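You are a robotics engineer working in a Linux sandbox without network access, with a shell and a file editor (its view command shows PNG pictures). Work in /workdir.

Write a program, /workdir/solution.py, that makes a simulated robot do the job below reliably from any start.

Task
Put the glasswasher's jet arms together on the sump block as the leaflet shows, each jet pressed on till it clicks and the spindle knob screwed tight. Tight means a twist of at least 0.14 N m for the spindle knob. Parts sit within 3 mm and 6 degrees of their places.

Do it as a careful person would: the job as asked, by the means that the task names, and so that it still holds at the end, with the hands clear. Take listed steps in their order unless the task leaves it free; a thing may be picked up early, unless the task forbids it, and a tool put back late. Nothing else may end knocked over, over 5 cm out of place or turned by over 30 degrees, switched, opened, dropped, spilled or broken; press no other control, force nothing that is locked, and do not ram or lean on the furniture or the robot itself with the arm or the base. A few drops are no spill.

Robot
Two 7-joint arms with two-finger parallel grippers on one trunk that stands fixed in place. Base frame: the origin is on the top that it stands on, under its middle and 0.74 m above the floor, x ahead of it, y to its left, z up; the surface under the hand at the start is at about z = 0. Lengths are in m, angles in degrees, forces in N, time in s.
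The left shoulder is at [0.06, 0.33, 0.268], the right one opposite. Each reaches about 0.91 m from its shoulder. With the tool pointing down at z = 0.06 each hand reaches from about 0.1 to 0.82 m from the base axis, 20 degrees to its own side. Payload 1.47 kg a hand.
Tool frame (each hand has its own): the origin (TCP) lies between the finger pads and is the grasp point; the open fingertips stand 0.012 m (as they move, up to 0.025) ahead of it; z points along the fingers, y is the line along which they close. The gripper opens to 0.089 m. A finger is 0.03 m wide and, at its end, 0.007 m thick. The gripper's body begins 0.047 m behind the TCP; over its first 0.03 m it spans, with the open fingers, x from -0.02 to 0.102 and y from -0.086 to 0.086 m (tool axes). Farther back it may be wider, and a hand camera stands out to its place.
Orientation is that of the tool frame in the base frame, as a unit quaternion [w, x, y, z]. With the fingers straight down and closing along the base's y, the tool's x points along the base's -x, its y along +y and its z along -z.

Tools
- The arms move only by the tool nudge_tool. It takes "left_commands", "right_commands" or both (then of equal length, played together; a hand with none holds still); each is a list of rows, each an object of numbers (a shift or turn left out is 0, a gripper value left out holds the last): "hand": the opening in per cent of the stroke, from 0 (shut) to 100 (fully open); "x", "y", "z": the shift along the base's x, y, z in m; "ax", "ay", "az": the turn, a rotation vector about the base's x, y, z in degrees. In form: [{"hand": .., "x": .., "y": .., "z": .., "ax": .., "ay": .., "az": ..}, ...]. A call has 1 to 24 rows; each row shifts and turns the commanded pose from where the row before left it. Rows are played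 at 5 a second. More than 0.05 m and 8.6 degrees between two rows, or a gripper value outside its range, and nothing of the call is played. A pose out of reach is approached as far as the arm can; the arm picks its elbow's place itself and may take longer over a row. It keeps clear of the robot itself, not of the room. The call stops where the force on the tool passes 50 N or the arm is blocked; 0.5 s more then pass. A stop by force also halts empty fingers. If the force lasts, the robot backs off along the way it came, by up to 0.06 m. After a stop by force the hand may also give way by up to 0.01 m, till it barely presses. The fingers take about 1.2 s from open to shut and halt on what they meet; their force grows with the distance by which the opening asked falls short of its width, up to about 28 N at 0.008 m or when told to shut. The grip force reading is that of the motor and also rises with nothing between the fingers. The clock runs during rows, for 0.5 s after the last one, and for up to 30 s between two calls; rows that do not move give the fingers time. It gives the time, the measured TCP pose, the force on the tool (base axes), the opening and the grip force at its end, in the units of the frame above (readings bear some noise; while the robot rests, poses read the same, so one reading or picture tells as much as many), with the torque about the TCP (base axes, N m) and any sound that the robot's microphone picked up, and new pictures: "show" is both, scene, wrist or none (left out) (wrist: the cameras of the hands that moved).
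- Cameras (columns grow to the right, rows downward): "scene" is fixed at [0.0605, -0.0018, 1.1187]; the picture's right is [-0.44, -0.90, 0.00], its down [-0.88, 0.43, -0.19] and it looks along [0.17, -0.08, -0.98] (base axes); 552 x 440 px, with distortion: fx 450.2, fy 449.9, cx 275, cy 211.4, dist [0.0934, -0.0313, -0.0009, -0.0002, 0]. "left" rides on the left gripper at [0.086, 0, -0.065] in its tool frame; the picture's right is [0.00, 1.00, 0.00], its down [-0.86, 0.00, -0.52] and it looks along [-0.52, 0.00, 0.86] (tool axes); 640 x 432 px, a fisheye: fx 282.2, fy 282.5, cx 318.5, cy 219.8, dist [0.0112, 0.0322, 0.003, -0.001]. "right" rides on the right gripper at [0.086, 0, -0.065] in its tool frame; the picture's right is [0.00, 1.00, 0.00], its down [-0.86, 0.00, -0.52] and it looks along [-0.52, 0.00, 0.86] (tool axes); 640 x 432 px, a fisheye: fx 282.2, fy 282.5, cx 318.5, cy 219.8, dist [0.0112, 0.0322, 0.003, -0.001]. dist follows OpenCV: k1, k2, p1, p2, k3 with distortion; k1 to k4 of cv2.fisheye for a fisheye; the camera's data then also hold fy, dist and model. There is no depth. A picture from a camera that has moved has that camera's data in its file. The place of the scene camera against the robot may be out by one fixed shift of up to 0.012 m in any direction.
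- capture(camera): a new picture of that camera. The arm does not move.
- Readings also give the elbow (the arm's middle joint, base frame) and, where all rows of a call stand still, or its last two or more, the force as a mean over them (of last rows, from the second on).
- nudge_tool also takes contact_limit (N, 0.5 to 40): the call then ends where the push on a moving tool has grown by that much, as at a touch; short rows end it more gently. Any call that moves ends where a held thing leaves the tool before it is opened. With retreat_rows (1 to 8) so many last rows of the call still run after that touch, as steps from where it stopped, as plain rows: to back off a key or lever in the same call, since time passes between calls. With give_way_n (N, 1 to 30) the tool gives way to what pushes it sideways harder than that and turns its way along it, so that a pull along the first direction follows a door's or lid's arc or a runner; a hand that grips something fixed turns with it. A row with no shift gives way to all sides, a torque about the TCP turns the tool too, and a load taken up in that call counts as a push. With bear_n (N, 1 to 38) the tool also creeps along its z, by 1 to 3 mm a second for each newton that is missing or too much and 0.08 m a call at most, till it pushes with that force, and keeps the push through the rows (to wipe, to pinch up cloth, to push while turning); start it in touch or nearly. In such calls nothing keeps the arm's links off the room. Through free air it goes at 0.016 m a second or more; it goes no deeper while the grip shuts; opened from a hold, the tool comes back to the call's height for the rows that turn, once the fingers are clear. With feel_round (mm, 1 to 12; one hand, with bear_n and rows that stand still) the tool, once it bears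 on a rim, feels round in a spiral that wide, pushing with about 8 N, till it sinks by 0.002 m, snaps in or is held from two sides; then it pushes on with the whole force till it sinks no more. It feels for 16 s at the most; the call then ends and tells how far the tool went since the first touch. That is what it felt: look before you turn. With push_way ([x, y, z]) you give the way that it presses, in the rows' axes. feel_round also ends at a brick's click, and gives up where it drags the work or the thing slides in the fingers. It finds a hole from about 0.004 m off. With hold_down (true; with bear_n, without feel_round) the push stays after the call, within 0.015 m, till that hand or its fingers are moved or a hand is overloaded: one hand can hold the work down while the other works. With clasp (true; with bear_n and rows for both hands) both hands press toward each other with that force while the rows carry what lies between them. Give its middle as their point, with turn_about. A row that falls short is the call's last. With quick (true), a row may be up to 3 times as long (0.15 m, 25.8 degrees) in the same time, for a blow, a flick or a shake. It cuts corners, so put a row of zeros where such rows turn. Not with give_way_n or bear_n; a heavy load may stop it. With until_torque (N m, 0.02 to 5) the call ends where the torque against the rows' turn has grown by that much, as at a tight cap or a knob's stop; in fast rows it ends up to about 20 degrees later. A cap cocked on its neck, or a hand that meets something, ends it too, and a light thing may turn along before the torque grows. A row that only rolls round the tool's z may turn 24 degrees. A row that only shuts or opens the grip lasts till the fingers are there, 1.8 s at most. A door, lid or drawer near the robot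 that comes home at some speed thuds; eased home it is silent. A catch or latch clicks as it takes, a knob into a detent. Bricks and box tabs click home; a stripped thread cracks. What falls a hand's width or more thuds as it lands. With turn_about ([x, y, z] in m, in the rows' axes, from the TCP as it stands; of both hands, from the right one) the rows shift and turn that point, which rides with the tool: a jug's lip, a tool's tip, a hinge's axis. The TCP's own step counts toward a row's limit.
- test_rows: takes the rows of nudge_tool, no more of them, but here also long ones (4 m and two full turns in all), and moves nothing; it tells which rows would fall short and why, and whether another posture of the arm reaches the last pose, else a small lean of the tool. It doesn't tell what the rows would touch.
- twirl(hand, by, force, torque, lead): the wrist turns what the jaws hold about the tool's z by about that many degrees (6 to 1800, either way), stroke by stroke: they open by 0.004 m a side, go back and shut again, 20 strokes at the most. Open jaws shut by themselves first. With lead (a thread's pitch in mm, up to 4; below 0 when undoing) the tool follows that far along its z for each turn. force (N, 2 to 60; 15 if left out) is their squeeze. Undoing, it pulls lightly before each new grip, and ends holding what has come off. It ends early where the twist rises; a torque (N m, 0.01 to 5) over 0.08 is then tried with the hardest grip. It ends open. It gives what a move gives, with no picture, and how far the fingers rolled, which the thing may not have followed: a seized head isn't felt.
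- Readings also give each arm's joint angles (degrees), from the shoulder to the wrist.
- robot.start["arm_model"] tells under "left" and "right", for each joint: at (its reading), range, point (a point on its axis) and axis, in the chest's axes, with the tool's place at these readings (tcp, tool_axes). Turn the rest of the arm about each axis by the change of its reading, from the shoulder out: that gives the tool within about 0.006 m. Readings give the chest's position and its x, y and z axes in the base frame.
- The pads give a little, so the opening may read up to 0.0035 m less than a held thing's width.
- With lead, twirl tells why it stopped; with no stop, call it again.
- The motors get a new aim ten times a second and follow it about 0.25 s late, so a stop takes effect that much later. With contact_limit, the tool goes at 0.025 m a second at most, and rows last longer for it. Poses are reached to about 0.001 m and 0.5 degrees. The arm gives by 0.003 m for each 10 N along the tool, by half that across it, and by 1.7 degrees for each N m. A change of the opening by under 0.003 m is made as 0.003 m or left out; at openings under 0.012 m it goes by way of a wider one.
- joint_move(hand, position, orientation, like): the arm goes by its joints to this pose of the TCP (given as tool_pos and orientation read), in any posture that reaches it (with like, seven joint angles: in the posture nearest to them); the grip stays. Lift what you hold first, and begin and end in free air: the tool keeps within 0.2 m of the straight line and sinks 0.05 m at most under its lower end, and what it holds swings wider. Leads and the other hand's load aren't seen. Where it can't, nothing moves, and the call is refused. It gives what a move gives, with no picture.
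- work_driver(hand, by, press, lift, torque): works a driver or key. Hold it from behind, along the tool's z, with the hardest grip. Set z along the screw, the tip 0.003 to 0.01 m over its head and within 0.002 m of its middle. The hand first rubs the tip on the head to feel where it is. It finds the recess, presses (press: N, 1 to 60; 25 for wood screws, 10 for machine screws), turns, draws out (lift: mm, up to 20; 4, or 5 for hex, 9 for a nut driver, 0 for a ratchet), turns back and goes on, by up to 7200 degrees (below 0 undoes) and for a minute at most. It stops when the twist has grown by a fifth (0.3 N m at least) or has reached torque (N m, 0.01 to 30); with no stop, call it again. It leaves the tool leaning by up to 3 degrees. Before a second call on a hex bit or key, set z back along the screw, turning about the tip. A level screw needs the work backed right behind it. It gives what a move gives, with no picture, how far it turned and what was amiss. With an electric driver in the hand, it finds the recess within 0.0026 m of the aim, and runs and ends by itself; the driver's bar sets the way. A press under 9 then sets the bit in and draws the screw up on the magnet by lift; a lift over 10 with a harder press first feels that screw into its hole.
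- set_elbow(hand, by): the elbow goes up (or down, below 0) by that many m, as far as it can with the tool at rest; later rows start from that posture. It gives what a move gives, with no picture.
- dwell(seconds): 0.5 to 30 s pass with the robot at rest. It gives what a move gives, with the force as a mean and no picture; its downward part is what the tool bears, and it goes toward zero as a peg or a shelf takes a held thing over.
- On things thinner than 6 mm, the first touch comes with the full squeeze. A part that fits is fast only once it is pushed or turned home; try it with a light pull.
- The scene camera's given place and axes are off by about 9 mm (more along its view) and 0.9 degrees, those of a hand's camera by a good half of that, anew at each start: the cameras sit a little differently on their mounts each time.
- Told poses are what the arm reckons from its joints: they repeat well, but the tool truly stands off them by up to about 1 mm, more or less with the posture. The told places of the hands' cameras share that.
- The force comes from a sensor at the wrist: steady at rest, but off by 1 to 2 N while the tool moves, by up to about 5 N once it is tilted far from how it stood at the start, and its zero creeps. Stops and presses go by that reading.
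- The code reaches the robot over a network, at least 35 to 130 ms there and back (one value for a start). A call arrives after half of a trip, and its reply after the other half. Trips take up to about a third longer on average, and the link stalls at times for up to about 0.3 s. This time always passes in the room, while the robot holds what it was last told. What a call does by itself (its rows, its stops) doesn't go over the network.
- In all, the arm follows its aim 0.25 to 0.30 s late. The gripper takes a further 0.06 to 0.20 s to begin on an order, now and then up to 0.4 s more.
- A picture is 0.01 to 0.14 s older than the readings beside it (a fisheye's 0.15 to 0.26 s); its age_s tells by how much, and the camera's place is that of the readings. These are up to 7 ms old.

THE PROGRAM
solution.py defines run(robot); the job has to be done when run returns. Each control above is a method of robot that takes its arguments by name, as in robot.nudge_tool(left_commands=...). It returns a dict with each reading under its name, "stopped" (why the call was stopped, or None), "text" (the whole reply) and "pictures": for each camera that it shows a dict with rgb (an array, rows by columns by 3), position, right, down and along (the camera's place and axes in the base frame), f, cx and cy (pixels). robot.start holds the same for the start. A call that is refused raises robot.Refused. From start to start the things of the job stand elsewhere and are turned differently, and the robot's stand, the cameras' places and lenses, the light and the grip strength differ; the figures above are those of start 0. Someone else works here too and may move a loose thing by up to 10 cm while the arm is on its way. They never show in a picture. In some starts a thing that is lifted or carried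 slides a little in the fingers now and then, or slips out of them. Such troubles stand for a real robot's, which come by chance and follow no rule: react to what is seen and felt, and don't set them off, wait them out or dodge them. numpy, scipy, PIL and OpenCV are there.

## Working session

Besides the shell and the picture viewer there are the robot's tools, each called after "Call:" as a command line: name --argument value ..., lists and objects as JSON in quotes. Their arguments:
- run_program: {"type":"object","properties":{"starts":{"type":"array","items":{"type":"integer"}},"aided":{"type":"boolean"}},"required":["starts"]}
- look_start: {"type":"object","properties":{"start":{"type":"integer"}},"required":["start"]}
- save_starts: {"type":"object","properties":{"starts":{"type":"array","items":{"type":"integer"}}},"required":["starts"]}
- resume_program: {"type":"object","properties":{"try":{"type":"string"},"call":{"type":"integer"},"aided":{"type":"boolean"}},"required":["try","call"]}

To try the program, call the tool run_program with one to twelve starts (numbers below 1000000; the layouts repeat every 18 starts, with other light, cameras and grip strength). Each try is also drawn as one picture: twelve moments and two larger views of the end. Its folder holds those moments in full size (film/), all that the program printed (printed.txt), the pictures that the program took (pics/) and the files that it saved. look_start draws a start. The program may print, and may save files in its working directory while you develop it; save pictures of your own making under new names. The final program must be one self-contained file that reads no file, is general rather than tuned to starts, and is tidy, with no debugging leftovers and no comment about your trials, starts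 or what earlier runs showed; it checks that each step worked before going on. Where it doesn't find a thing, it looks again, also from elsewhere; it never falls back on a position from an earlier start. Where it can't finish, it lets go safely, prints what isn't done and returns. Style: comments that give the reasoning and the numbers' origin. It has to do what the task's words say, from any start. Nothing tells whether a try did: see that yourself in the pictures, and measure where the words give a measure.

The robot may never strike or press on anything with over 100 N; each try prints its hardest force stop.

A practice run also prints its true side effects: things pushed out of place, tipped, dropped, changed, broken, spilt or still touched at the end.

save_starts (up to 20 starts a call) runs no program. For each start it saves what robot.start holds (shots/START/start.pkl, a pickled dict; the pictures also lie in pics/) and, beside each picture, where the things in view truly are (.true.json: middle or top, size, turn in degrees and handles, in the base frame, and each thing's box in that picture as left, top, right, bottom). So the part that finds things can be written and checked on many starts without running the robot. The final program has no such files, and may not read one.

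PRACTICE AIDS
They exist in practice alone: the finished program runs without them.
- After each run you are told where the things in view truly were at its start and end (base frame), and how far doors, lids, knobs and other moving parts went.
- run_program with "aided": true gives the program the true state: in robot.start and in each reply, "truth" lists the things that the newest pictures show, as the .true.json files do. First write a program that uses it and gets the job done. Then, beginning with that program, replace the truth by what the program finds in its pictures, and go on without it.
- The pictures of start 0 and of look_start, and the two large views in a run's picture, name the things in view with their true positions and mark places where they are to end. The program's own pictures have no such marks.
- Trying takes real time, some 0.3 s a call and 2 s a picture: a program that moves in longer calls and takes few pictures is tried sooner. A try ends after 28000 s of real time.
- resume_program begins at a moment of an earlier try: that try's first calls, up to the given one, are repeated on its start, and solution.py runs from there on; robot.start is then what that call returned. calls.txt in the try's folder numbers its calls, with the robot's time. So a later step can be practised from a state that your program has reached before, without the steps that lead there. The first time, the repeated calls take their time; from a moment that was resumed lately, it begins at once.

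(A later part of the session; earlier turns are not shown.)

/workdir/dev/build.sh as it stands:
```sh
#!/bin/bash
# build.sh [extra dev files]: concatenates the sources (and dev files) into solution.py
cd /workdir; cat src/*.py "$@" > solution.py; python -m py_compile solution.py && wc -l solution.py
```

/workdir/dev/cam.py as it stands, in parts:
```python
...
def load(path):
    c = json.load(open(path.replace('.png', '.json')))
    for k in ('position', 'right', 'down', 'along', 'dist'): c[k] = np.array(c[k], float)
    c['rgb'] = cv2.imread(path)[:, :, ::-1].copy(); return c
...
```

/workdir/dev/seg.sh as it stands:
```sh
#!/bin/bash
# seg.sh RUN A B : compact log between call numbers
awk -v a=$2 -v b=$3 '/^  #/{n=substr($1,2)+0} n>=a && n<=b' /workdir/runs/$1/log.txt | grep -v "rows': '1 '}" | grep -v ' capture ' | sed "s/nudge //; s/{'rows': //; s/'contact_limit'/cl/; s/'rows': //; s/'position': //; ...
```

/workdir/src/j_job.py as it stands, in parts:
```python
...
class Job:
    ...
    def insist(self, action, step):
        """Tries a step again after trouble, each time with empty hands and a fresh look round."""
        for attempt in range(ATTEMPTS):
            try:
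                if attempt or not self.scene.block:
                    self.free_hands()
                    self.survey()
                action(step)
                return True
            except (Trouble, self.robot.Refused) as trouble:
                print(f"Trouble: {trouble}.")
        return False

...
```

Call:
run_program --starts '[36,37,38,39,40,41,42,43,44,45]' --aided true

```text
start 36: the program ran to its end; ended at 496 s after 352 calls; force stops 0; side effects: none; picture: runs/031_start36/film.png
truly, at the start (base frame, m): filter middle [0.221, -0.498, 0.025], turned -133.0 degrees; overflow pipe middle [0.207, -0.087, 0.026], turned 68.0 degrees; slip ring middle [0.463, 0.136, 0.005], turned -168.0 degrees; slip ring middle [0.152, -0.084, 0.005], turned -115.0 degrees; wash arm middle [0.399, 0.279, 0.014], turned -90.0 degrees; spacer middle [0.434, -0.355, 0.011], turned 149.0 degrees; rinse arm middle [0.302, 0.332, 0.011], turned -96.0 degrees; blue jet middle [0.442, -0.17, 0.009], turned 25.0 degrees; blue jet middle [0.378, 0.032, 0.009], turned 113.0 degrees; blue jet middle [0.294, 0.139, 0.009], turned 133.0 degrees; blue jet middle [0.229, 0.207, 0.009], turned 94.0 degrees; blue jet middle [0.064, -0.085, 0.009], turned -17.0 degrees; blue jet middle [0.587, 0.217, 0.009], turned 114.0 degrees; red jet middle [0.419, -0.102, 0.009], turned 79.0 degrees; red jet middle [0.224, -0.387, 0.009], turned -75.0 degrees; spindle knob middle [0.154, -0.204, 0.008], turned 27.0 degrees
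truly, at the end (base frame, m): filter middle [0.221, -0.498, 0.025], turned -133.0 degrees; overflow pipe middle [0.207, -0.087, 0.026], turned 68.0 degrees; slip ring middle [0.463, 0.136, 0.005], turned -168.0 degrees; slip ring middle [0.152, -0.084, 0.005], turned -115.0 degrees; wash arm middle [0.342, 0.09, 0.014], turned -110.0 degrees; spacer middle [0.434, -0.355, 0.011], turned 149.0 degrees; rinse arm middle [0.302, 0.332, 0.011], turned -96.0 degrees; blue jet middle [0.442, -0.17, 0.009], turned 25.0 degrees; blue jet middle [0.378, 0.032, 0.009], turned 113.0 degrees; blue jet middle [0.294, 0.139, 0.009], turned 133.0 degrees; blue jet middle [0.229, 0.207, 0.009], turned 94.0 degrees; blue jet middle [0.064, -0.085, 0.009], turned -17.0 degrees; blue jet middle [0.587, 0.217, 0.009], turned 114.0 degrees; red jet middle [0.419, -0.102, 0.009], turned 79.0 degrees; red jet middle [0.224, -0.387, 0.009], turned -75.0 degrees; spindle knob middle [0.154, -0.204, 0.008], turned 27.0 degrees

start 37: the program ran to its end; ended at 887 s after 616 calls; force stops 0; side effects: none; picture: runs/031_start37/film.png
truly, at the start (base frame, m): filter middle [0.405, -0.444, 0.025], turned 139.0 degrees; overflow pipe middle [0.293, -0.37, 0.026], turned -96.0 degrees; slip ring middle [0.364, -0.02, 0.005], turned -92.0 degrees; slip ring middle [0.424, 0.053, 0.005], turned 126.0 degrees; wash arm middle [0.459, 0.344, 0.014], turned -94.0 degrees; spacer middle [0.242, -0.317, 0.011], turned -22.0 degrees; rinse arm middle [0.33, 0.27, 0.011], turned -101.0 degrees; blue jet middle [0.176, 0.026, 0.009], turned -111.0 degrees; blue jet middle [0.424, -0.06, 0.009], turned 112.0 degrees; blue jet middle [0.217, -0.22, 0.009], turned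 -116.0 degrees; blue jet middle [0.209, 0.176, 0.009], turned -24.0 degrees; blue jet middle [0.135, 0.277, 0.009], turned -73.0 degrees; blue jet middle [0.083, -0.139, 0.009], turned -125.0 degrees; red jet middle [0.418, -0.158, 0.009], turned -58.0 degrees; red jet middle [0.128, -0.18, 0.009], turned 155.0 degrees; spindle knob middle [0.174, -0.44, 0.008], turned -131.0 degrees
truly, at the end (base frame, m): filter middle [0.405, -0.444, 0.025], turned 139.0 degrees; overflow pipe middle [0.293, -0.37, 0.026], turned -96.0 degrees; slip ring middle [0.336, -0.041, 0.005], turned -110.0 degrees; slip ring middle [0.425, 0.051, 0.005], turned 119.0 degrees; wash arm middle [0.35, 0.032, 0.033], turned -73.0 degrees; spacer middle [0.242, -0.317, 0.011], turned -22.0 degrees; rinse arm middle [0.329, 0.27, 0.011], turned -113.0 degrees; blue jet middle [0.176, 0.026, 0.009], turned -111.0 degrees; blue jet middle [0.424, -0.06, 0.009], turned 112.0 degrees; blue jet middle [0.217, -0.22, 0.009], turned -116.0 degrees; blue jet middle [0.209, 0.176, 0.009], turned -24.0 degrees; blue jet middle [0.135, 0.277, 0.009], turned -73.0 degrees; blue jet middle [0.083, -0.139, 0.009], turned -125.0 degrees; red jet middle [0.418, -0.158, 0.009], turned -58.0 degrees; red jet middle [0.128, -0.18, 0.009], turned 155.0 degrees; spindle knob middle [0.174, -0.44, 0.008], turned -131.0 degrees

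start 38: the program ran to its end; ended at 510 s after 340 calls; force stops 0; side effects: none; picture: runs/031_start38/film.png
truly, at the start (base frame, m): filter middle [0.215, -0.342, 0.025], turned 130.0 degrees; overflow pipe middle [0.419, -0.435, 0.026], turned 52.0 degrees; slip ring middle [0.161, 0.205, 0.005], turned 75.0 degrees; slip ring middle [0.098, -0.064, 0.005], turned -2.0 degrees; wash arm middle [0.56, 0.297, 0.014], turned 64.0 degrees; spacer middle [0.368, -0.372, 0.011], turned -35.0 degrees; rinse arm middle [0.368, 0.315, 0.011], turned 65.0 degrees; blue jet middle [0.296, -0.017, 0.009], turned -155.0 degrees; blue jet middle [0.187, -0.155, 0.009], turned 30.0 degrees; blue jet middle [0.365, 0.062, 0.009], turned -13.0 degrees; blue jet middle [0.219, -0.016, 0.009], turned -44.0 degrees; blue jet middle [0.327, 0.164, 0.009], turned 95.0 degrees; blue jet middle [0.441, -0.204, 0.009], turned -33.0 degrees; red jet middle [0.221, -0.409, 0.009], turned 154.0 degrees; red jet middle [0.192, -0.108, 0.009], turned -36.0 degrees; spindle knob middle [0.328, -0.424, 0.008], turned -15.0 degrees
truly, at the end (base frame, m): filter middle [0.215, -0.342, 0.025], turned 130.0 degrees; overflow pipe middle [0.419, -0.435, 0.026], turned 52.0 degrees; slip ring middle [0.161, 0.205, 0.005], turned 75.0 degrees; slip ring middle [0.098, -0.064, 0.005], turned -2.0 degrees; wash arm middle [0.451, -0.032, 0.014], turned 80.0 degrees; spacer middle [0.368, -0.372, 0.011], turned -35.0 degrees; rinse arm middle [0.368, 0.315, 0.011], turned 65.0 degrees; blue jet middle [0.296, -0.017, 0.009], turned -155.0 degrees; blue jet middle [0.187, -0.155, 0.009], turned 30.0 degrees; blue jet middle [0.365, 0.062, 0.009], turned -13.0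 degrees; blue jet middle [0.219, -0.016, 0.009], turned -44.0 degrees; blue jet middle [0.327, 0.164, 0.009], turned 95.0 degrees; blue jet middle [0.441, -0.204, 0.009], turned -33.0 degrees; red jet middle [0.221, -0.409, 0.009], turned 154.0 degrees; red jet middle [0.192, -0.108, 0.009], turned -36.0 degrees; spindle knob middle [0.328, -0.424, 0.008], turned -15.0 degrees

start 39: the program ran to its end; ended at 584 s after 409 calls; force stops 0; side effects: none; picture: runs/031_start39/film.png
truly, at the start (base frame, m): filter middle [0.273, -0.347, 0.025], turned 36.0 degrees; overflow pipe middle [0.426, -0.184, 0.026], turned 178.0 degrees; slip ring middle [0.289, 0.123, 0.005], turned 45.0 degrees; slip ring middle [0.259, 0.248, 0.005], turned -16.0 degrees; wash arm middle [0.47, 0.264, 0.014], turned -115.0 degrees; spacer middle [0.396, -0.359, 0.011], turned 140.0 degrees; rinse arm middle [0.351, 0.246, 0.011], turned -91.0 degrees; blue jet middle [0.378, 0.048, 0.009], turned -155.0 degrees; blue jet middle [0.128, -0.006, 0.009], turned -165.0 degrees; blue jet middle [0.165, -0.138, 0.009], turned -117.0 degrees; blue jet middle [0.218, -0.249, 0.009], turned -29.0 degrees; blue jet middle [0.106, 0.14, 0.009], turned 26.0 degrees; blue jet middle [0.219, -0.009, 0.009], turned 75.0 degrees; red jet middle [0.122, -0.064, 0.009], turned -109.0 degrees; red jet middle [0.343, -0.415, 0.009], turned 112.0 degrees; spindle knob middle [0.291, -0.532, 0.008], turned -66.0 degrees
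truly, at the end (base frame, m): filter middle [0.273, -0.347, 0.025], turned 36.0 degrees; overflow pipe middle [0.426, -0.184, 0.026], turned 178.0 degrees; slip ring middle [0.289, 0.123, 0.005], turned 45.0 degrees; slip ring middle [0.259, 0.248, 0.005], turned -16.0 degrees; wash arm middle [0.39, -0.019, 0.022], turned -61.0 degrees; spacer middle [0.396, -0.359, 0.011], turned 140.0 degrees; rinse arm middle [0.351, 0.246, 0.011], turned -91.0 degrees; blue jet middle [0.372, 0.052, 0.009], turned -159.0 degrees; blue jet middle [0.128, -0.006, 0.009], turned -165.0 degrees; blue jet middle [0.165, -0.138, 0.009], turned -117.0 degrees; blue jet middle [0.218, -0.249, 0.009], turned -29.0 degrees; blue jet middle [0.106, 0.14, 0.009], turned 26.0 degrees; blue jet middle [0.219, -0.009, 0.009], turned 75.0 degrees; red jet middle [0.122, -0.064, 0.009], turned -109.0 degrees; red jet middle [0.343, -0.415, 0.009], turned 112.0 degrees; spindle knob middle [0.291, -0.532, 0.008], turned -66.0 degrees

start 40: the program ran to its end; ended at 932 s after 498 calls; force stops 0; side effects: none; picture: runs/031_start40/film.png
truly, at the start (base frame, m): filter middle [0.439, -0.162, 0.025], turned -172.0 degrees; overflow pipe middle [0.3, -0.074, 0.026], turned 4.0 degrees; slip ring middle [0.33, -0.004, 0.005], turned -155.0 degrees; slip ring middle [0.213, 0.005, 0.005], turned -6.0 degrees; wash arm middle [0.439, 0.212, 0.014], turned -90.0 degrees; spacer middle [0.223, -0.407, 0.011], turned 171.0 degrees; rinse arm middle [0.258, 0.288, 0.011], turned 72.0 degrees; blue jet middle [0.379, 0.029, 0.009], turned 64.0 degrees; blue jet middle [0.362, -0.054, 0.009], turned 14.0 degrees; blue jet middle [0.129, -0.116, 0.009], turned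 -35.0 degrees; blue jet middle [0.35, 0.149, 0.009], turned -4.0 degrees; blue jet middle [0.412, -0.083, 0.009], turned -15.0 degrees; blue jet middle [0.207, -0.248, 0.009], turned -121.0 degrees; red jet middle [0.206, -0.475, 0.009], turned 67.0 degrees; red jet middle [0.361, -0.521, 0.009], turned 160.0 degrees; spindle knob middle [0.162, -0.26, 0.008], turned -105.0 degrees
truly, at the end (base frame, m): filter middle [0.439, -0.162, 0.025], turned -172.0 degrees; overflow pipe middle [0.3, -0.074, 0.026], turned 4.0 degrees; slip ring middle [0.329, -0.005, 0.005], turned -150.0 degrees; slip ring middle [0.212, 0.005, 0.005], turned -6.0 degrees; wash arm middle [0.488, 0.021, 0.015], turned -99.0 degrees; spacer middle [0.223, -0.407, 0.011], turned 171.0 degrees; rinse arm middle [0.258, 0.288, 0.011], turned 72.0 degrees; blue jet middle [0.26, 0.005, 0.009], turned 77.0 degrees; blue jet middle [0.362, -0.054, 0.009], turned 14.0 degrees; blue jet middle [0.129, -0.116, 0.009], turned -35.0 degrees; blue jet middle [0.35, 0.149, 0.009], turned -4.0 degrees; blue jet middle [0.495, -0.057, 0.009], turned 174.0 degrees; blue jet middle [0.207, -0.248, 0.009], turned -121.0 degrees; red jet middle [0.206, -0.475, 0.009], turned 67.0 degrees; red jet middle [0.361, -0.521, 0.009], turned 160.0 degrees; spindle knob middle [0.162, -0.26, 0.008], turned -105.0 degrees

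start 41: the program ran to its end; ended at 966 s after 664 calls; force stops 0; side effects: none; picture: runs/031_start41/film.png
truly, at the start (base frame, m): filter middle [0.175, -0.205, 0.025], turned -1.0 degrees; overflow pipe middle [0.339, -0.383, 0.026], turned -179.0 degrees; slip ring middle [0.297, 0.041, 0.005], turned -166.0 degrees; slip ring middle [0.108, 0.117, 0.005], turned -111.0 degrees; wash arm middle [0.399, 0.268, 0.014], turned -91.0 degrees; spacer middle [0.426, -0.265, 0.011], turned -7.0 degrees; rinse arm middle [0.307, 0.306, 0.011], turned -73.0 degrees; blue jet middle [0.147, -0.026, 0.009], turned 56.0 degrees; blue jet middle [0.49, 0.27, 0.009], turned -147.0 degrees; blue jet middle [0.234, -0.146, 0.009], turned 88.0 degrees; blue jet middle [0.423, -0.098, 0.009], turned 2.0 degrees; blue jet middle [0.2, -0.087, 0.009], turned -116.0 degrees; blue jet middle [0.359, 0.073, 0.009], turned 170.0 degrees; red jet middle [0.49, -0.454, 0.009], turned -46.0 degrees; red jet middle [0.121, -0.165, 0.009], turned -107.0 degrees; spindle knob middle [0.194, -0.404, 0.008], turned -95.0 degrees
truly, at the end (base frame, m): filter middle [0.175, -0.205, 0.025], turned -1.0 degrees; overflow pipe middle [0.339, -0.383, 0.026], turned -179.0 degrees; slip ring middle [0.297, 0.041, 0.005], turned -166.0 degrees; slip ring middle [0.108, 0.117, 0.005], turned -111.0 degrees; wash arm middle [0.311, 0.106, 0.022], turned -173.0 degrees; spacer middle [0.426, -0.265, 0.011], turned -7.0 degrees; rinse arm middle [0.3, 0.317, 0.011], turned -84.0 degrees; blue jet middle [0.147, -0.026, 0.009], turned 56.0 degrees; blue jet middle [0.49, 0.27, 0.009], turned -147.0 degrees; blue jet middle [0.234, -0.146, 0.009], turned 88.0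 degrees; blue jet middle [0.423, -0.098, 0.009], turned 2.0 degrees; blue jet middle [0.2, -0.087, 0.009], turned -116.0 degrees; blue jet middle [0.47, -0.007, 0.009], turned 127.0 degrees; red jet middle [0.49, -0.454, 0.009], turned -46.0 degrees; red jet middle [0.121, -0.165, 0.009], turned -107.0 degrees; spindle knob middle [0.194, -0.404, 0.008], turned -95.0 degrees

start 42: the program ran to its end; ended at 750 s after 498 calls; force stops 0; side effects: none; picture: runs/031_start42/film.png
truly, at the start (base frame, m): filter middle [0.53, -0.538, 0.025], turned -137.0 degrees; overflow pipe middle [0.217, -0.581, 0.026], turned -107.0 degrees; slip ring middle [0.277, 0.034, 0.005], turned 43.0 degrees; slip ring middle [0.212, 0.154, 0.005], turned 19.0 degrees; wash arm middle [0.42, 0.312, 0.014], turned 79.0 degrees; spacer middle [0.303, -0.378, 0.011], turned 36.0 degrees; rinse arm middle [0.336, 0.248, 0.011], turned -91.0 degrees; blue jet middle [0.443, -0.188, 0.009], turned -161.0 degrees; blue jet middle [0.45, 0.056, 0.009], turned -10.0 degrees; blue jet middle [0.229, -0.027, 0.009], turned -7.0 degrees; blue jet middle [0.174, -0.07, 0.009], turned -142.0 degrees; blue jet middle [0.442, -0.059, 0.009], turned 135.0 degrees; blue jet middle [0.159, 0.065, 0.009], turned 164.0 degrees; red jet middle [0.431, -0.348, 0.009], turned -77.0 degrees; red jet middle [0.125, -0.266, 0.009], turned -145.0 degrees; spindle knob middle [0.522, -0.438, 0.008], turned 125.0 degrees
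truly, at the end (base frame, m): filter middle [0.53, -0.538, 0.025], turned -137.0 degrees; overflow pipe middle [0.217, -0.581, 0.026], turned -107.0 degrees; slip ring middle [0.277, 0.034, 0.005], turned 43.0 degrees; slip ring middle [0.212, 0.154, 0.005], turned 19.0 degrees; wash arm middle [0.357, -0.048, 0.035], turned 85.0 degrees; spacer middle [0.303, -0.378, 0.011], turned 36.0 degrees; rinse arm middle [0.336, 0.248, 0.011], turned -91.0 degrees; blue jet middle [0.443, -0.188, 0.009], turned -161.0 degrees; blue jet middle [0.45, 0.056, 0.009], turned -10.0 degrees; blue jet middle [0.229, -0.027, 0.009], turned -7.0 degrees; blue jet middle [0.174, -0.07, 0.009], turned -142.0 degrees; blue jet middle [0.442, -0.059, 0.009], turned 135.0 degrees; blue jet middle [0.159, 0.065, 0.009], turned 164.0 degrees; red jet middle [0.431, -0.348, 0.009], turned -77.0 degrees; red jet middle [0.125, -0.266, 0.009], turned -145.0 degrees; spindle knob middle [0.522, -0.438, 0.008], turned 125.0 degrees

start 43: the program ran to its end; ended at 499 s after 331 calls; force stops 0; side effects: none; picture: runs/031_start43/film.png
truly, at the start (base frame, m): filter middle [0.352, -0.478, 0.025], turned -101.0 degrees; overflow pipe middle [0.18, -0.236, 0.026], turned -118.0 degrees; slip ring middle [0.495, 0.308, 0.005], turned 54.0 degrees; slip ring middle [0.122, -0.137, 0.005], turned -172.0 degrees; wash arm middle [0.409, 0.28, 0.014], turned -82.0 degrees; spacer middle [0.379, -0.353, 0.011], turned 44.0 degrees; rinse arm middle [0.314, 0.28, 0.011], turned -83.0 degrees; blue jet middle [0.11, 0.125, 0.009], turned 131.0 degrees; blue jet middle [0.172, 0.121, 0.009], turned 129.0 degrees; blue jet middle [0.214, -0.023, 0.009], turned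 75.0 degrees; blue jet middle [0.089, -0.046, 0.009], turned -125.0 degrees; blue jet middle [0.265, -0.014, 0.009], turned 66.0 degrees; blue jet middle [0.38, 0.072, 0.009], turned 155.0 degrees; red jet middle [0.188, -0.088, 0.009], turned 41.0 degrees; red jet middle [0.422, -0.209, 0.009], turned -31.0 degrees; spindle knob middle [0.444, -0.281, 0.008], turned 3.0 degrees
truly, at the end (base frame, m): filter middle [0.352, -0.478, 0.025], turned -101.0 degrees; overflow pipe middle [0.18, -0.236, 0.026], turned -118.0 degrees; slip ring middle [0.495, 0.308, 0.005], turned 54.0 degrees; slip ring middle [0.122, -0.137, 0.005], turned -172.0 degrees; wash arm middle [0.437, 0.13, 0.022], turned -121.0 degrees; spacer middle [0.379, -0.353, 0.011], turned 44.0 degrees; rinse arm middle [0.314, 0.28, 0.011], turned -83.0 degrees; blue jet middle [0.11, 0.125, 0.009], turned 131.0 degrees; blue jet middle [0.172, 0.121, 0.009], turned 129.0 degrees; blue jet middle [0.214, -0.023, 0.009], turned 75.0 degrees; blue jet middle [0.089, -0.046, 0.009], turned -125.0 degrees; blue jet middle [0.265, -0.014, 0.009], turned 66.0 degrees; blue jet middle [0.318, 0.072, 0.009], turned 139.0 degrees; red jet middle [0.188, -0.088, 0.009], turned 41.0 degrees; red jet middle [0.422, -0.209, 0.009], turned -31.0 degrees; spindle knob middle [0.444, -0.281, 0.008], turned 3.0 degrees

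start 44: the program ran to its end; ended at 764 s after 510 calls; force stops 0; side effects: none; picture: runs/031_start44/film.png
truly, at the start (base frame, m): filter middle [0.39, -0.383, 0.025], turned 60.0 degrees; overflow pipe middle [0.304, -0.361, 0.026], turned -154.0 degrees; slip ring middle [0.259, 0.234, 0.005], turned 123.0 degrees; slip ring middle [0.355, 0.115, 0.005], turned 8.0 degrees; wash arm middle [0.559, 0.322, 0.014], turned 28.0 degrees; spacer middle [0.117, -0.407, 0.011], turned 76.0 degrees; rinse arm middle [0.352, 0.289, 0.011], turned -90.0 degrees; blue jet middle [0.182, -0.321, 0.009], turned -144.0 degrees; blue jet middle [0.183, -0.133, 0.009], turned 40.0 degrees; blue jet middle [0.041, -0.079, 0.009], turned -115.0 degrees; blue jet middle [0.427, -0.118, 0.009], turned -81.0 degrees; blue jet middle [0.284, 0.345, 0.009], turned 106.0 degrees; blue jet middle [0.344, -0.007, 0.009], turned -152.0 degrees; red jet middle [0.289, -0.413, 0.009], turned 94.0 degrees; red jet middle [0.318, -0.317, 0.009], turned 24.0 degrees; spindle knob middle [0.286, -0.488, 0.008], turned 26.0 degrees
truly, at the end (base frame, m): filter middle [0.39, -0.383, 0.025], turned 60.0 degrees; overflow pipe middle [0.304, -0.361, 0.026], turned -154.0 degrees; slip ring middle [0.259, 0.234, 0.005], turned 123.0 degrees; slip ring middle [0.355, 0.115, 0.005], turned 8.0 degrees; wash arm middle [0.345, -0.052, 0.043], turned 57.0 degrees; spacer middle [0.117, -0.407, 0.011], turned 76.0 degrees; rinse arm middle [0.352, 0.289, 0.011], turned -90.0 degrees; blue jet middle [0.182, -0.321, 0.009], turned -144.0 degrees; blue jet middle [0.183, -0.133, 0.009], turned 40.0 degrees; blue jet middle [0.041, -0.079, 0.009], turned -115.0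 degrees; blue jet middle [0.427, -0.118, 0.009], turned -81.0 degrees; blue jet middle [0.284, 0.345, 0.009], turned 106.0 degrees; blue jet middle [0.344, -0.007, 0.009], turned -152.0 degrees; red jet middle [0.289, -0.413, 0.009], turned 94.0 degrees; red jet middle [0.318, -0.317, 0.009], turned 24.0 degrees; spindle knob middle [0.286, -0.488, 0.008], turned 26.0 degrees

start 45: the program ran to its end; ended at 672 s after 461 calls; force stops 0; side effects: none; picture: runs/031_start45/film.png
truly, at the start (base frame, m): filter middle [0.115, -0.121, 0.025], turned -20.0 degrees; overflow pipe middle [0.45, -0.294, 0.026], turned -34.0 degrees; slip ring middle [0.236, 0.33, 0.005], turned 90.0 degrees; slip ring middle [0.579, 0.12, 0.005], turned 122.0 degrees; wash arm middle [0.405, 0.267, 0.014], turned -90.0 degrees; spacer middle [0.349, -0.463, 0.011], turned 75.0 degrees; rinse arm middle [0.328, 0.246, 0.011], turned -79.0 degrees; blue jet middle [0.46, -0.129, 0.009], turned 2.0 degrees; blue jet middle [0.471, -0.18, 0.009], turned 110.0 degrees; blue jet middle [0.229, 0.091, 0.009], turned -160.0 degrees; blue jet middle [0.461, 0.326, 0.009], turned 19.0 degrees; blue jet middle [0.296, 0.01, 0.009], turned 63.0 degrees; blue jet middle [0.202, -0.145, 0.009], turned -146.0 degrees; red jet middle [0.187, -0.425, 0.009], turned 179.0 degrees; red jet middle [0.279, -0.333, 0.009], turned 157.0 degrees; spindle knob middle [0.285, -0.409, 0.008], turned -100.0 degrees
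truly, at the end (base frame, m): filter middle [0.115, -0.121, 0.025], turned -20.0 degrees; overflow pipe middle [0.45, -0.294, 0.026], turned -34.0 degrees; slip ring middle [0.236, 0.33, 0.005], turned 90.0 degrees; slip ring middle [0.579, 0.12, 0.005], turned 122.0 degrees; wash arm middle [0.449, -0.085, 0.014], turned -90.0 degrees; spacer middle [0.349, -0.463, 0.011], turned 75.0 degrees; rinse arm middle [0.328, 0.246, 0.011], turned -79.0 degrees; blue jet middle [0.5, 0.057, 0.009], turned -91.0 degrees; blue jet middle [0.511, -0.156, 0.009], turned 115.0 degrees; blue jet middle [0.229, 0.091, 0.009], turned -160.0 degrees; blue jet middle [0.461, 0.326, 0.009], turned 19.0 degrees; blue jet middle [0.296, 0.01, 0.009], turned 63.0 degrees; blue jet middle [0.202, -0.145, 0.009], turned -146.0 degrees; red jet middle [0.187, -0.425, 0.009], turned 179.0 degrees; red jet middle [0.279, -0.333, 0.009], turned 157.0 degrees; spindle knob middle [0.285, -0.409, 0.008], turned -100.0 degrees
```

```bash
cd /workdir; for r in runs/031*; do echo "== $r"; grep -hE "^(TRUTH|Trouble|Not done|SETDOWN|Traceback)|SURVEY" $r/log.txt | sed -E 's/^SURVEY.*(wash arm \[[^]]*\] -?[0-9]+).*/S:\1/; s/^SURVEY.*/S:none/; s/Trouble: //; s/wash arm//; s/the  //' | tr '\n' '|' | cut -c1-900; echo; done
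```

```text
== runs/031_start36
S: [398 279] 90|S: [343  91] 70|TRUTH [([0.347, 0.089, 0.014], -110.0, 160)]|is not where it was.|S: [343  91] 70|is not where it was.|S: [343  91] 69|is not where it was.|S: [343  91] 69|is not where it was.|S: [343  91] 70|the fingers did not close on as they should.|S: [341  91] 70|the fingers did not close on as they should.|Not done: recover|

== runs/031_start37
S: [458 344] 86|S: [389 125] 80|TRUTH [([0.39, 0.125, 0.014], -100.0, 0)]|is no longer between the fingers.|S: [390 128] 80|S:none|TRUTH [([0.35, 0.032, 0.033], -73.0, 87)]|no  is to be seen.|S:none|no  is to be seen.|S:none|no  is to be seen.|S:none|no  is to be seen.|S:none|no  is to be seen.|S:none|no  is to be seen.|Not done: recover|

== runs/031_start38
S: [560 296] 64|S: [449 -34] 80|TRUTH [([0.451, -0.032, 0.014], 80.0, 160)]|is not where it was.|S: [449 -34] 80|is not where it was.|S: [448 -33] 80|is not where it was.|S: [448 -34] 80|is not where it was.|S: [449 -33] 80|is not where it was.|S: [449 -34] 80|is not where it was.|Not done: recover|

== runs/031_start39
S: [470 263] 65|S: [470  16] 64|TRUTH [([0.471, 0.015, 0.014], -116.0, 0)]|SETDOWN  0|S: [390 -18] -240|TRUTH [([0.39, -0.019, 0.022], -61.0, 90)]|is not where it was.|S: [390 -18] -241|is not where it was.|S: [390 -18] -240|is not where it was.|S: [390 -18] -240|is not where it was.|S: [390 -18] -240|is not where it was.|S: [390 -19] -240|is not where it was.|Not done: recover|

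== runs/031_start40
S: [438 212] 90|S: [485  19] 83|TRUTH [([0.488, 0.021, 0.015], -99.0, 154)]|no hand can take the part.|S: [485  20] 82|no hand can take the part.|S: [484  20] 81|no hand can take the part.|S: [483  22] 81|no hand can take the part.|S: [484  21] 81|no hand can take the part.|S: [483  22] 81|no hand can take the part.|Not done: recover|

== runs/031_start41
S: [398 268] 89|is not where it was.|S: [406 358] -270|S: [397 281] 79|TRUTH [([0.397, 0.281, 0.014], -101.0, 0)]|S: [365 245] 68|TRUTH [([0.365, 0.245, 0.014], -112.0, 0)]|S:none|TRUTH [([0.311, 0.106, 0.022], -173.0, 90)]|no  is to be seen.|S:none|no  is to be seen.|S:none|no  is to be seen.|S:none|no  is to be seen.|S:none|no  is to be seen.|S:none|no  is to be seen.|Not done: recover|

== runs/031_start42
S: [420 311] 79|S:none|TRUTH [([0.357, -0.048, 0.035], 85.0, 9)]|no  is to be seen.|S:none|no  is to be seen.|S:none|no  is to be seen.|S:none|no  is to be seen.|S:none|no  is to be seen.|S:none|no  is to be seen.|Not done: recover|

== runs/031_start43
S: [408 280] -262|S: [440 129] 58|TRUTH [([0.437, 0.13, 0.022], -121.0, 90)]|is not where it was.|S: [440 129] 57|is not where it was.|S: [440 129] 58|is not where it was.|S: [440 129] 58|is not where it was.|S: [440 129] 58|is not where it was.|S: [440 129] 58|is not where it was.|Not done: recover|

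== runs/031_start44
S: [559 322] 28|S:none|TRUTH [([0.345, -0.052, 0.043], 57.0, 15)]|no  is to be seen.|S:none|no  is to be seen.|S:none|no  is to be seen.|S:none|no  is to be seen.|S:none|no  is to be seen.|S:none|no  is to be seen.|Not done: recover|

== runs/031_start45
S: [404 268] -270|S: [460 -84] -259|TRUTH [([0.461, -0.084, 0.014], -79.0, 0)]|S: [ 425 -104] -246|TRUTH [([0.425, -0.104, 0.014], -66.0, 0)]|S: [452 -85] 90|TRUTH [([0.455, -0.085, 0.014], -90.0, 160)]|is not where it was.|S: [451 -85] 90|is not where it was.|S: [451 -85] 90|the fingers did not close on as they should.|S: [450 -86] -270|is not where it was.|S: [449 -86] 90|the fingers did not close on as they should.|S: [447 -85] 90|the fingers did not close on as they should.|Not done: recover|
```

```bash
cd /workdir && cat > /tmp/n1.py <<'EOF'
import glob,re,pickle,os
tot={}
for run in sorted(glob.glob('/workdir/runs/0*')):
    if not os.path.exists(run+'/log.txt'): continue
    L=open(run+'/log.txt').read().split('\n'); cur=None
    for i,l in enumerate(L):
        m=re.match(r'PICK (.*?) (left|right)',l)
        if m: cur=m[1]; tot[cur]=tot.get(cur,0)+1
        if 'left the tool' in l and l.startswith('  #') and 'hand=100' not in l:
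            n=int(l[3:].split()[0]); after=None
            for f in sorted(glob.glob(run+'/snap_*.pkl')):
                k=int(f.split('snap_')[1][:3]) if f.split('snap_')[1][3]=='_' else int(f.split('snap_')[1][:4])
                if k>n and k<n+60 and cur and 'arm' in cur:
                    t=[t for t in pickle.load(open(f,'rb')).get('truth') or [] if t['name']==cur]
                    if t: after=(t[0]['centre'],t[0]['tilt']); break
            print(os.path.basename(run),n,cur,l.split()[1],re.search(r'-> (\[.*?\])',l)[1],re.search(r' t(\d+)',l)[1],after)
print(tot)
EOF
python /tmp/n1.py
```

```text
018_start54 848 None joint [462.8, -245.8, 290.7] 1022 None
018_start60 231 None nudge [419.5, 312.4, 200.1] 266 None
018_start60 776 None joint [249.3, 23.9, 297.0] 920 None
018_start65 154 None nudge [151.4, -3.9, 168.1] 183 None
018_start65 409 None joint [283.4, 64.8, 304.9] 444 None
030_start70 132 wash arm nudge [421.9, 169.4, 157.9] 174 ([0.424, 0.169, 0.014], 0)
030_start74 155 wash arm joint [544.9, 144.5, 293.0] 213 ([0.562, 0.198, 0.014], 0)
030_start74 206 wash arm joint [495.8, 13.7, 291.8] 286 ([0.53, 0.039, 0.014], 0)
030_start76 174 wash arm nudge [439.7, 210.5, 177.6] 219 ([0.439, 0.211, 0.014], 0)
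031_start37 103 wash arm nudge [389.9, 124.7, 157.8] 148 ([0.39, 0.128, 0.014], 0)
{'overflow pipe': 18, 'filter': 19, 'slip ring': 24, 'spindle knob': 24, 'wash arm': 67, 'blue jet': 135, 'spacer': 18, 'red jet': 35, 'rinse arm': 14}
```

```bash
cd /workdir && for x in "018_start54 848" "018_start60 231" "018_start60 776" "018_start65 154" "018_start65 409"; do set -- $x; echo "$x"; W=130 dev/seg.sh $1 $(($2-3)) $2 | grep -v FIT| tail -4; done; grep -c . runs/018*/log.txt | wc -l; grep -hE "has slid|askew" runs/0*/log.txt | sort | uniq -c; ls runs | cut -c1-3 | uniq -c | tr '\n' ' '
```

```text
018_start54 848
 #847 r 6 z+212.7 -> [419.0 -103.0 290.2] F[0.6 -0.1 -0.2] w16.0 g27 
 #848 joint r {[0.417 -0.48 0.29] -> [462.8 -245.8 290.7] F[2.8 -6.9 2.5] w0.0 g23 stopped: the held thing left the tool {heard: t
Trouble: the red jet is no longer between the fingers.
018_start60 231
 #228 l 2 z+50 -> [419.6 312.7 77.1] F[0.2 -0.7 -2.2] w43.9 g28 
 #231 l 6 z+213.2 -> [419.5 312.4 200.1] F[-0.1 -0.3 -0.3] w7.9 g1 row 4: the held thing left the tool 
Trouble: the wash arm is no longer between the fingers.
018_start60 776
 #775 r 6 y-0.2 z+212.7 -> [119.7 121.5 289.3] F[-0.2 0.2 1.1] w17.6 g28 
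 #776 joint r {[0.324 -0.134 0.29] -> [249.3 23.9 297.0] F[5.1 -2.2 1.3] w0.0 g22 stopped: the held thing left the tool {heard: th
Trouble: the blue jet is no longer between the fingers.
018_start65 154
 #151 l 3 y-0.9 z+87 -> [291.4 -168.4 289.5] F[0.0 0.1 -2.7] w44.0 g28 
 #152 joint l {[0.151 -0.004 0.29] -> [151.3 -4.5 290.7] F[0.3 -0.2 -2.2] w44.0 g29 
 #154 l 7 x-1 y+3.6 z-248 -> [151.4 -3.9 168.1] F[0.5 -0.3 0.3] w12.5 g1 row 4: the held thing left the tool {heard: thud
Trouble: the wash arm is no longer between the fingers.
018_start65 409
 #408 r 6 y-29.6 z+210.6 -> [181.5 181.6 290.3] F[0.0 0.0 0.2] w17.6 g28 
 #409 joint r {[0.322 -0.112 0.29] -> [283.4 64.8 304.9] F[10.8 -4.5 2.6] w0.0 g23 stopped: the held thing left the tool {heard: t
Trouble: the blue jet is no longer between the fingers.
12
      1 Trouble: the rinse arm sits askew in the fingers.
      1 Trouble: the spindle knob sits askew in the fingers.
      1 002       1 003       1 004       4 005       6 006       1 007       1 008       1 009       1 010       1 011       1 012       9 013       9 014       2 015       1 016       1 017      12 018       1 019       1 020       1 021       1 022       1 023       2 024       1 025       1 026       1 027       3 028       1 029      12 030      10 031 
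```

```bash
cd /workdir && dev/build.sh dev/wrap.py dev/wrap2.py && python -m pyflakes solution.py 2>/dev/null | head; cat > dev/end.py <<'EOF'
# end.py RUNS: judges the end of each try from the last truth told (result.txt if there is one)
import sys,glob,os
for r in sys.argv[1:]: print(r, os.listdir(r)[:0], [f for f in os.listdir(r) if not f.startswith(('snap','state'))])
EOF
python dev/end.py runs/030_start68; cat runs/030_start68/printed.txt | tail -5 | cut -c1-300
```

```text
2193 solution.py
runs/030_start68 [] ['log.txt', 'film', 'calls.txt', 'solution.py', 'printed.txt', 'pics', 'film.png']
```

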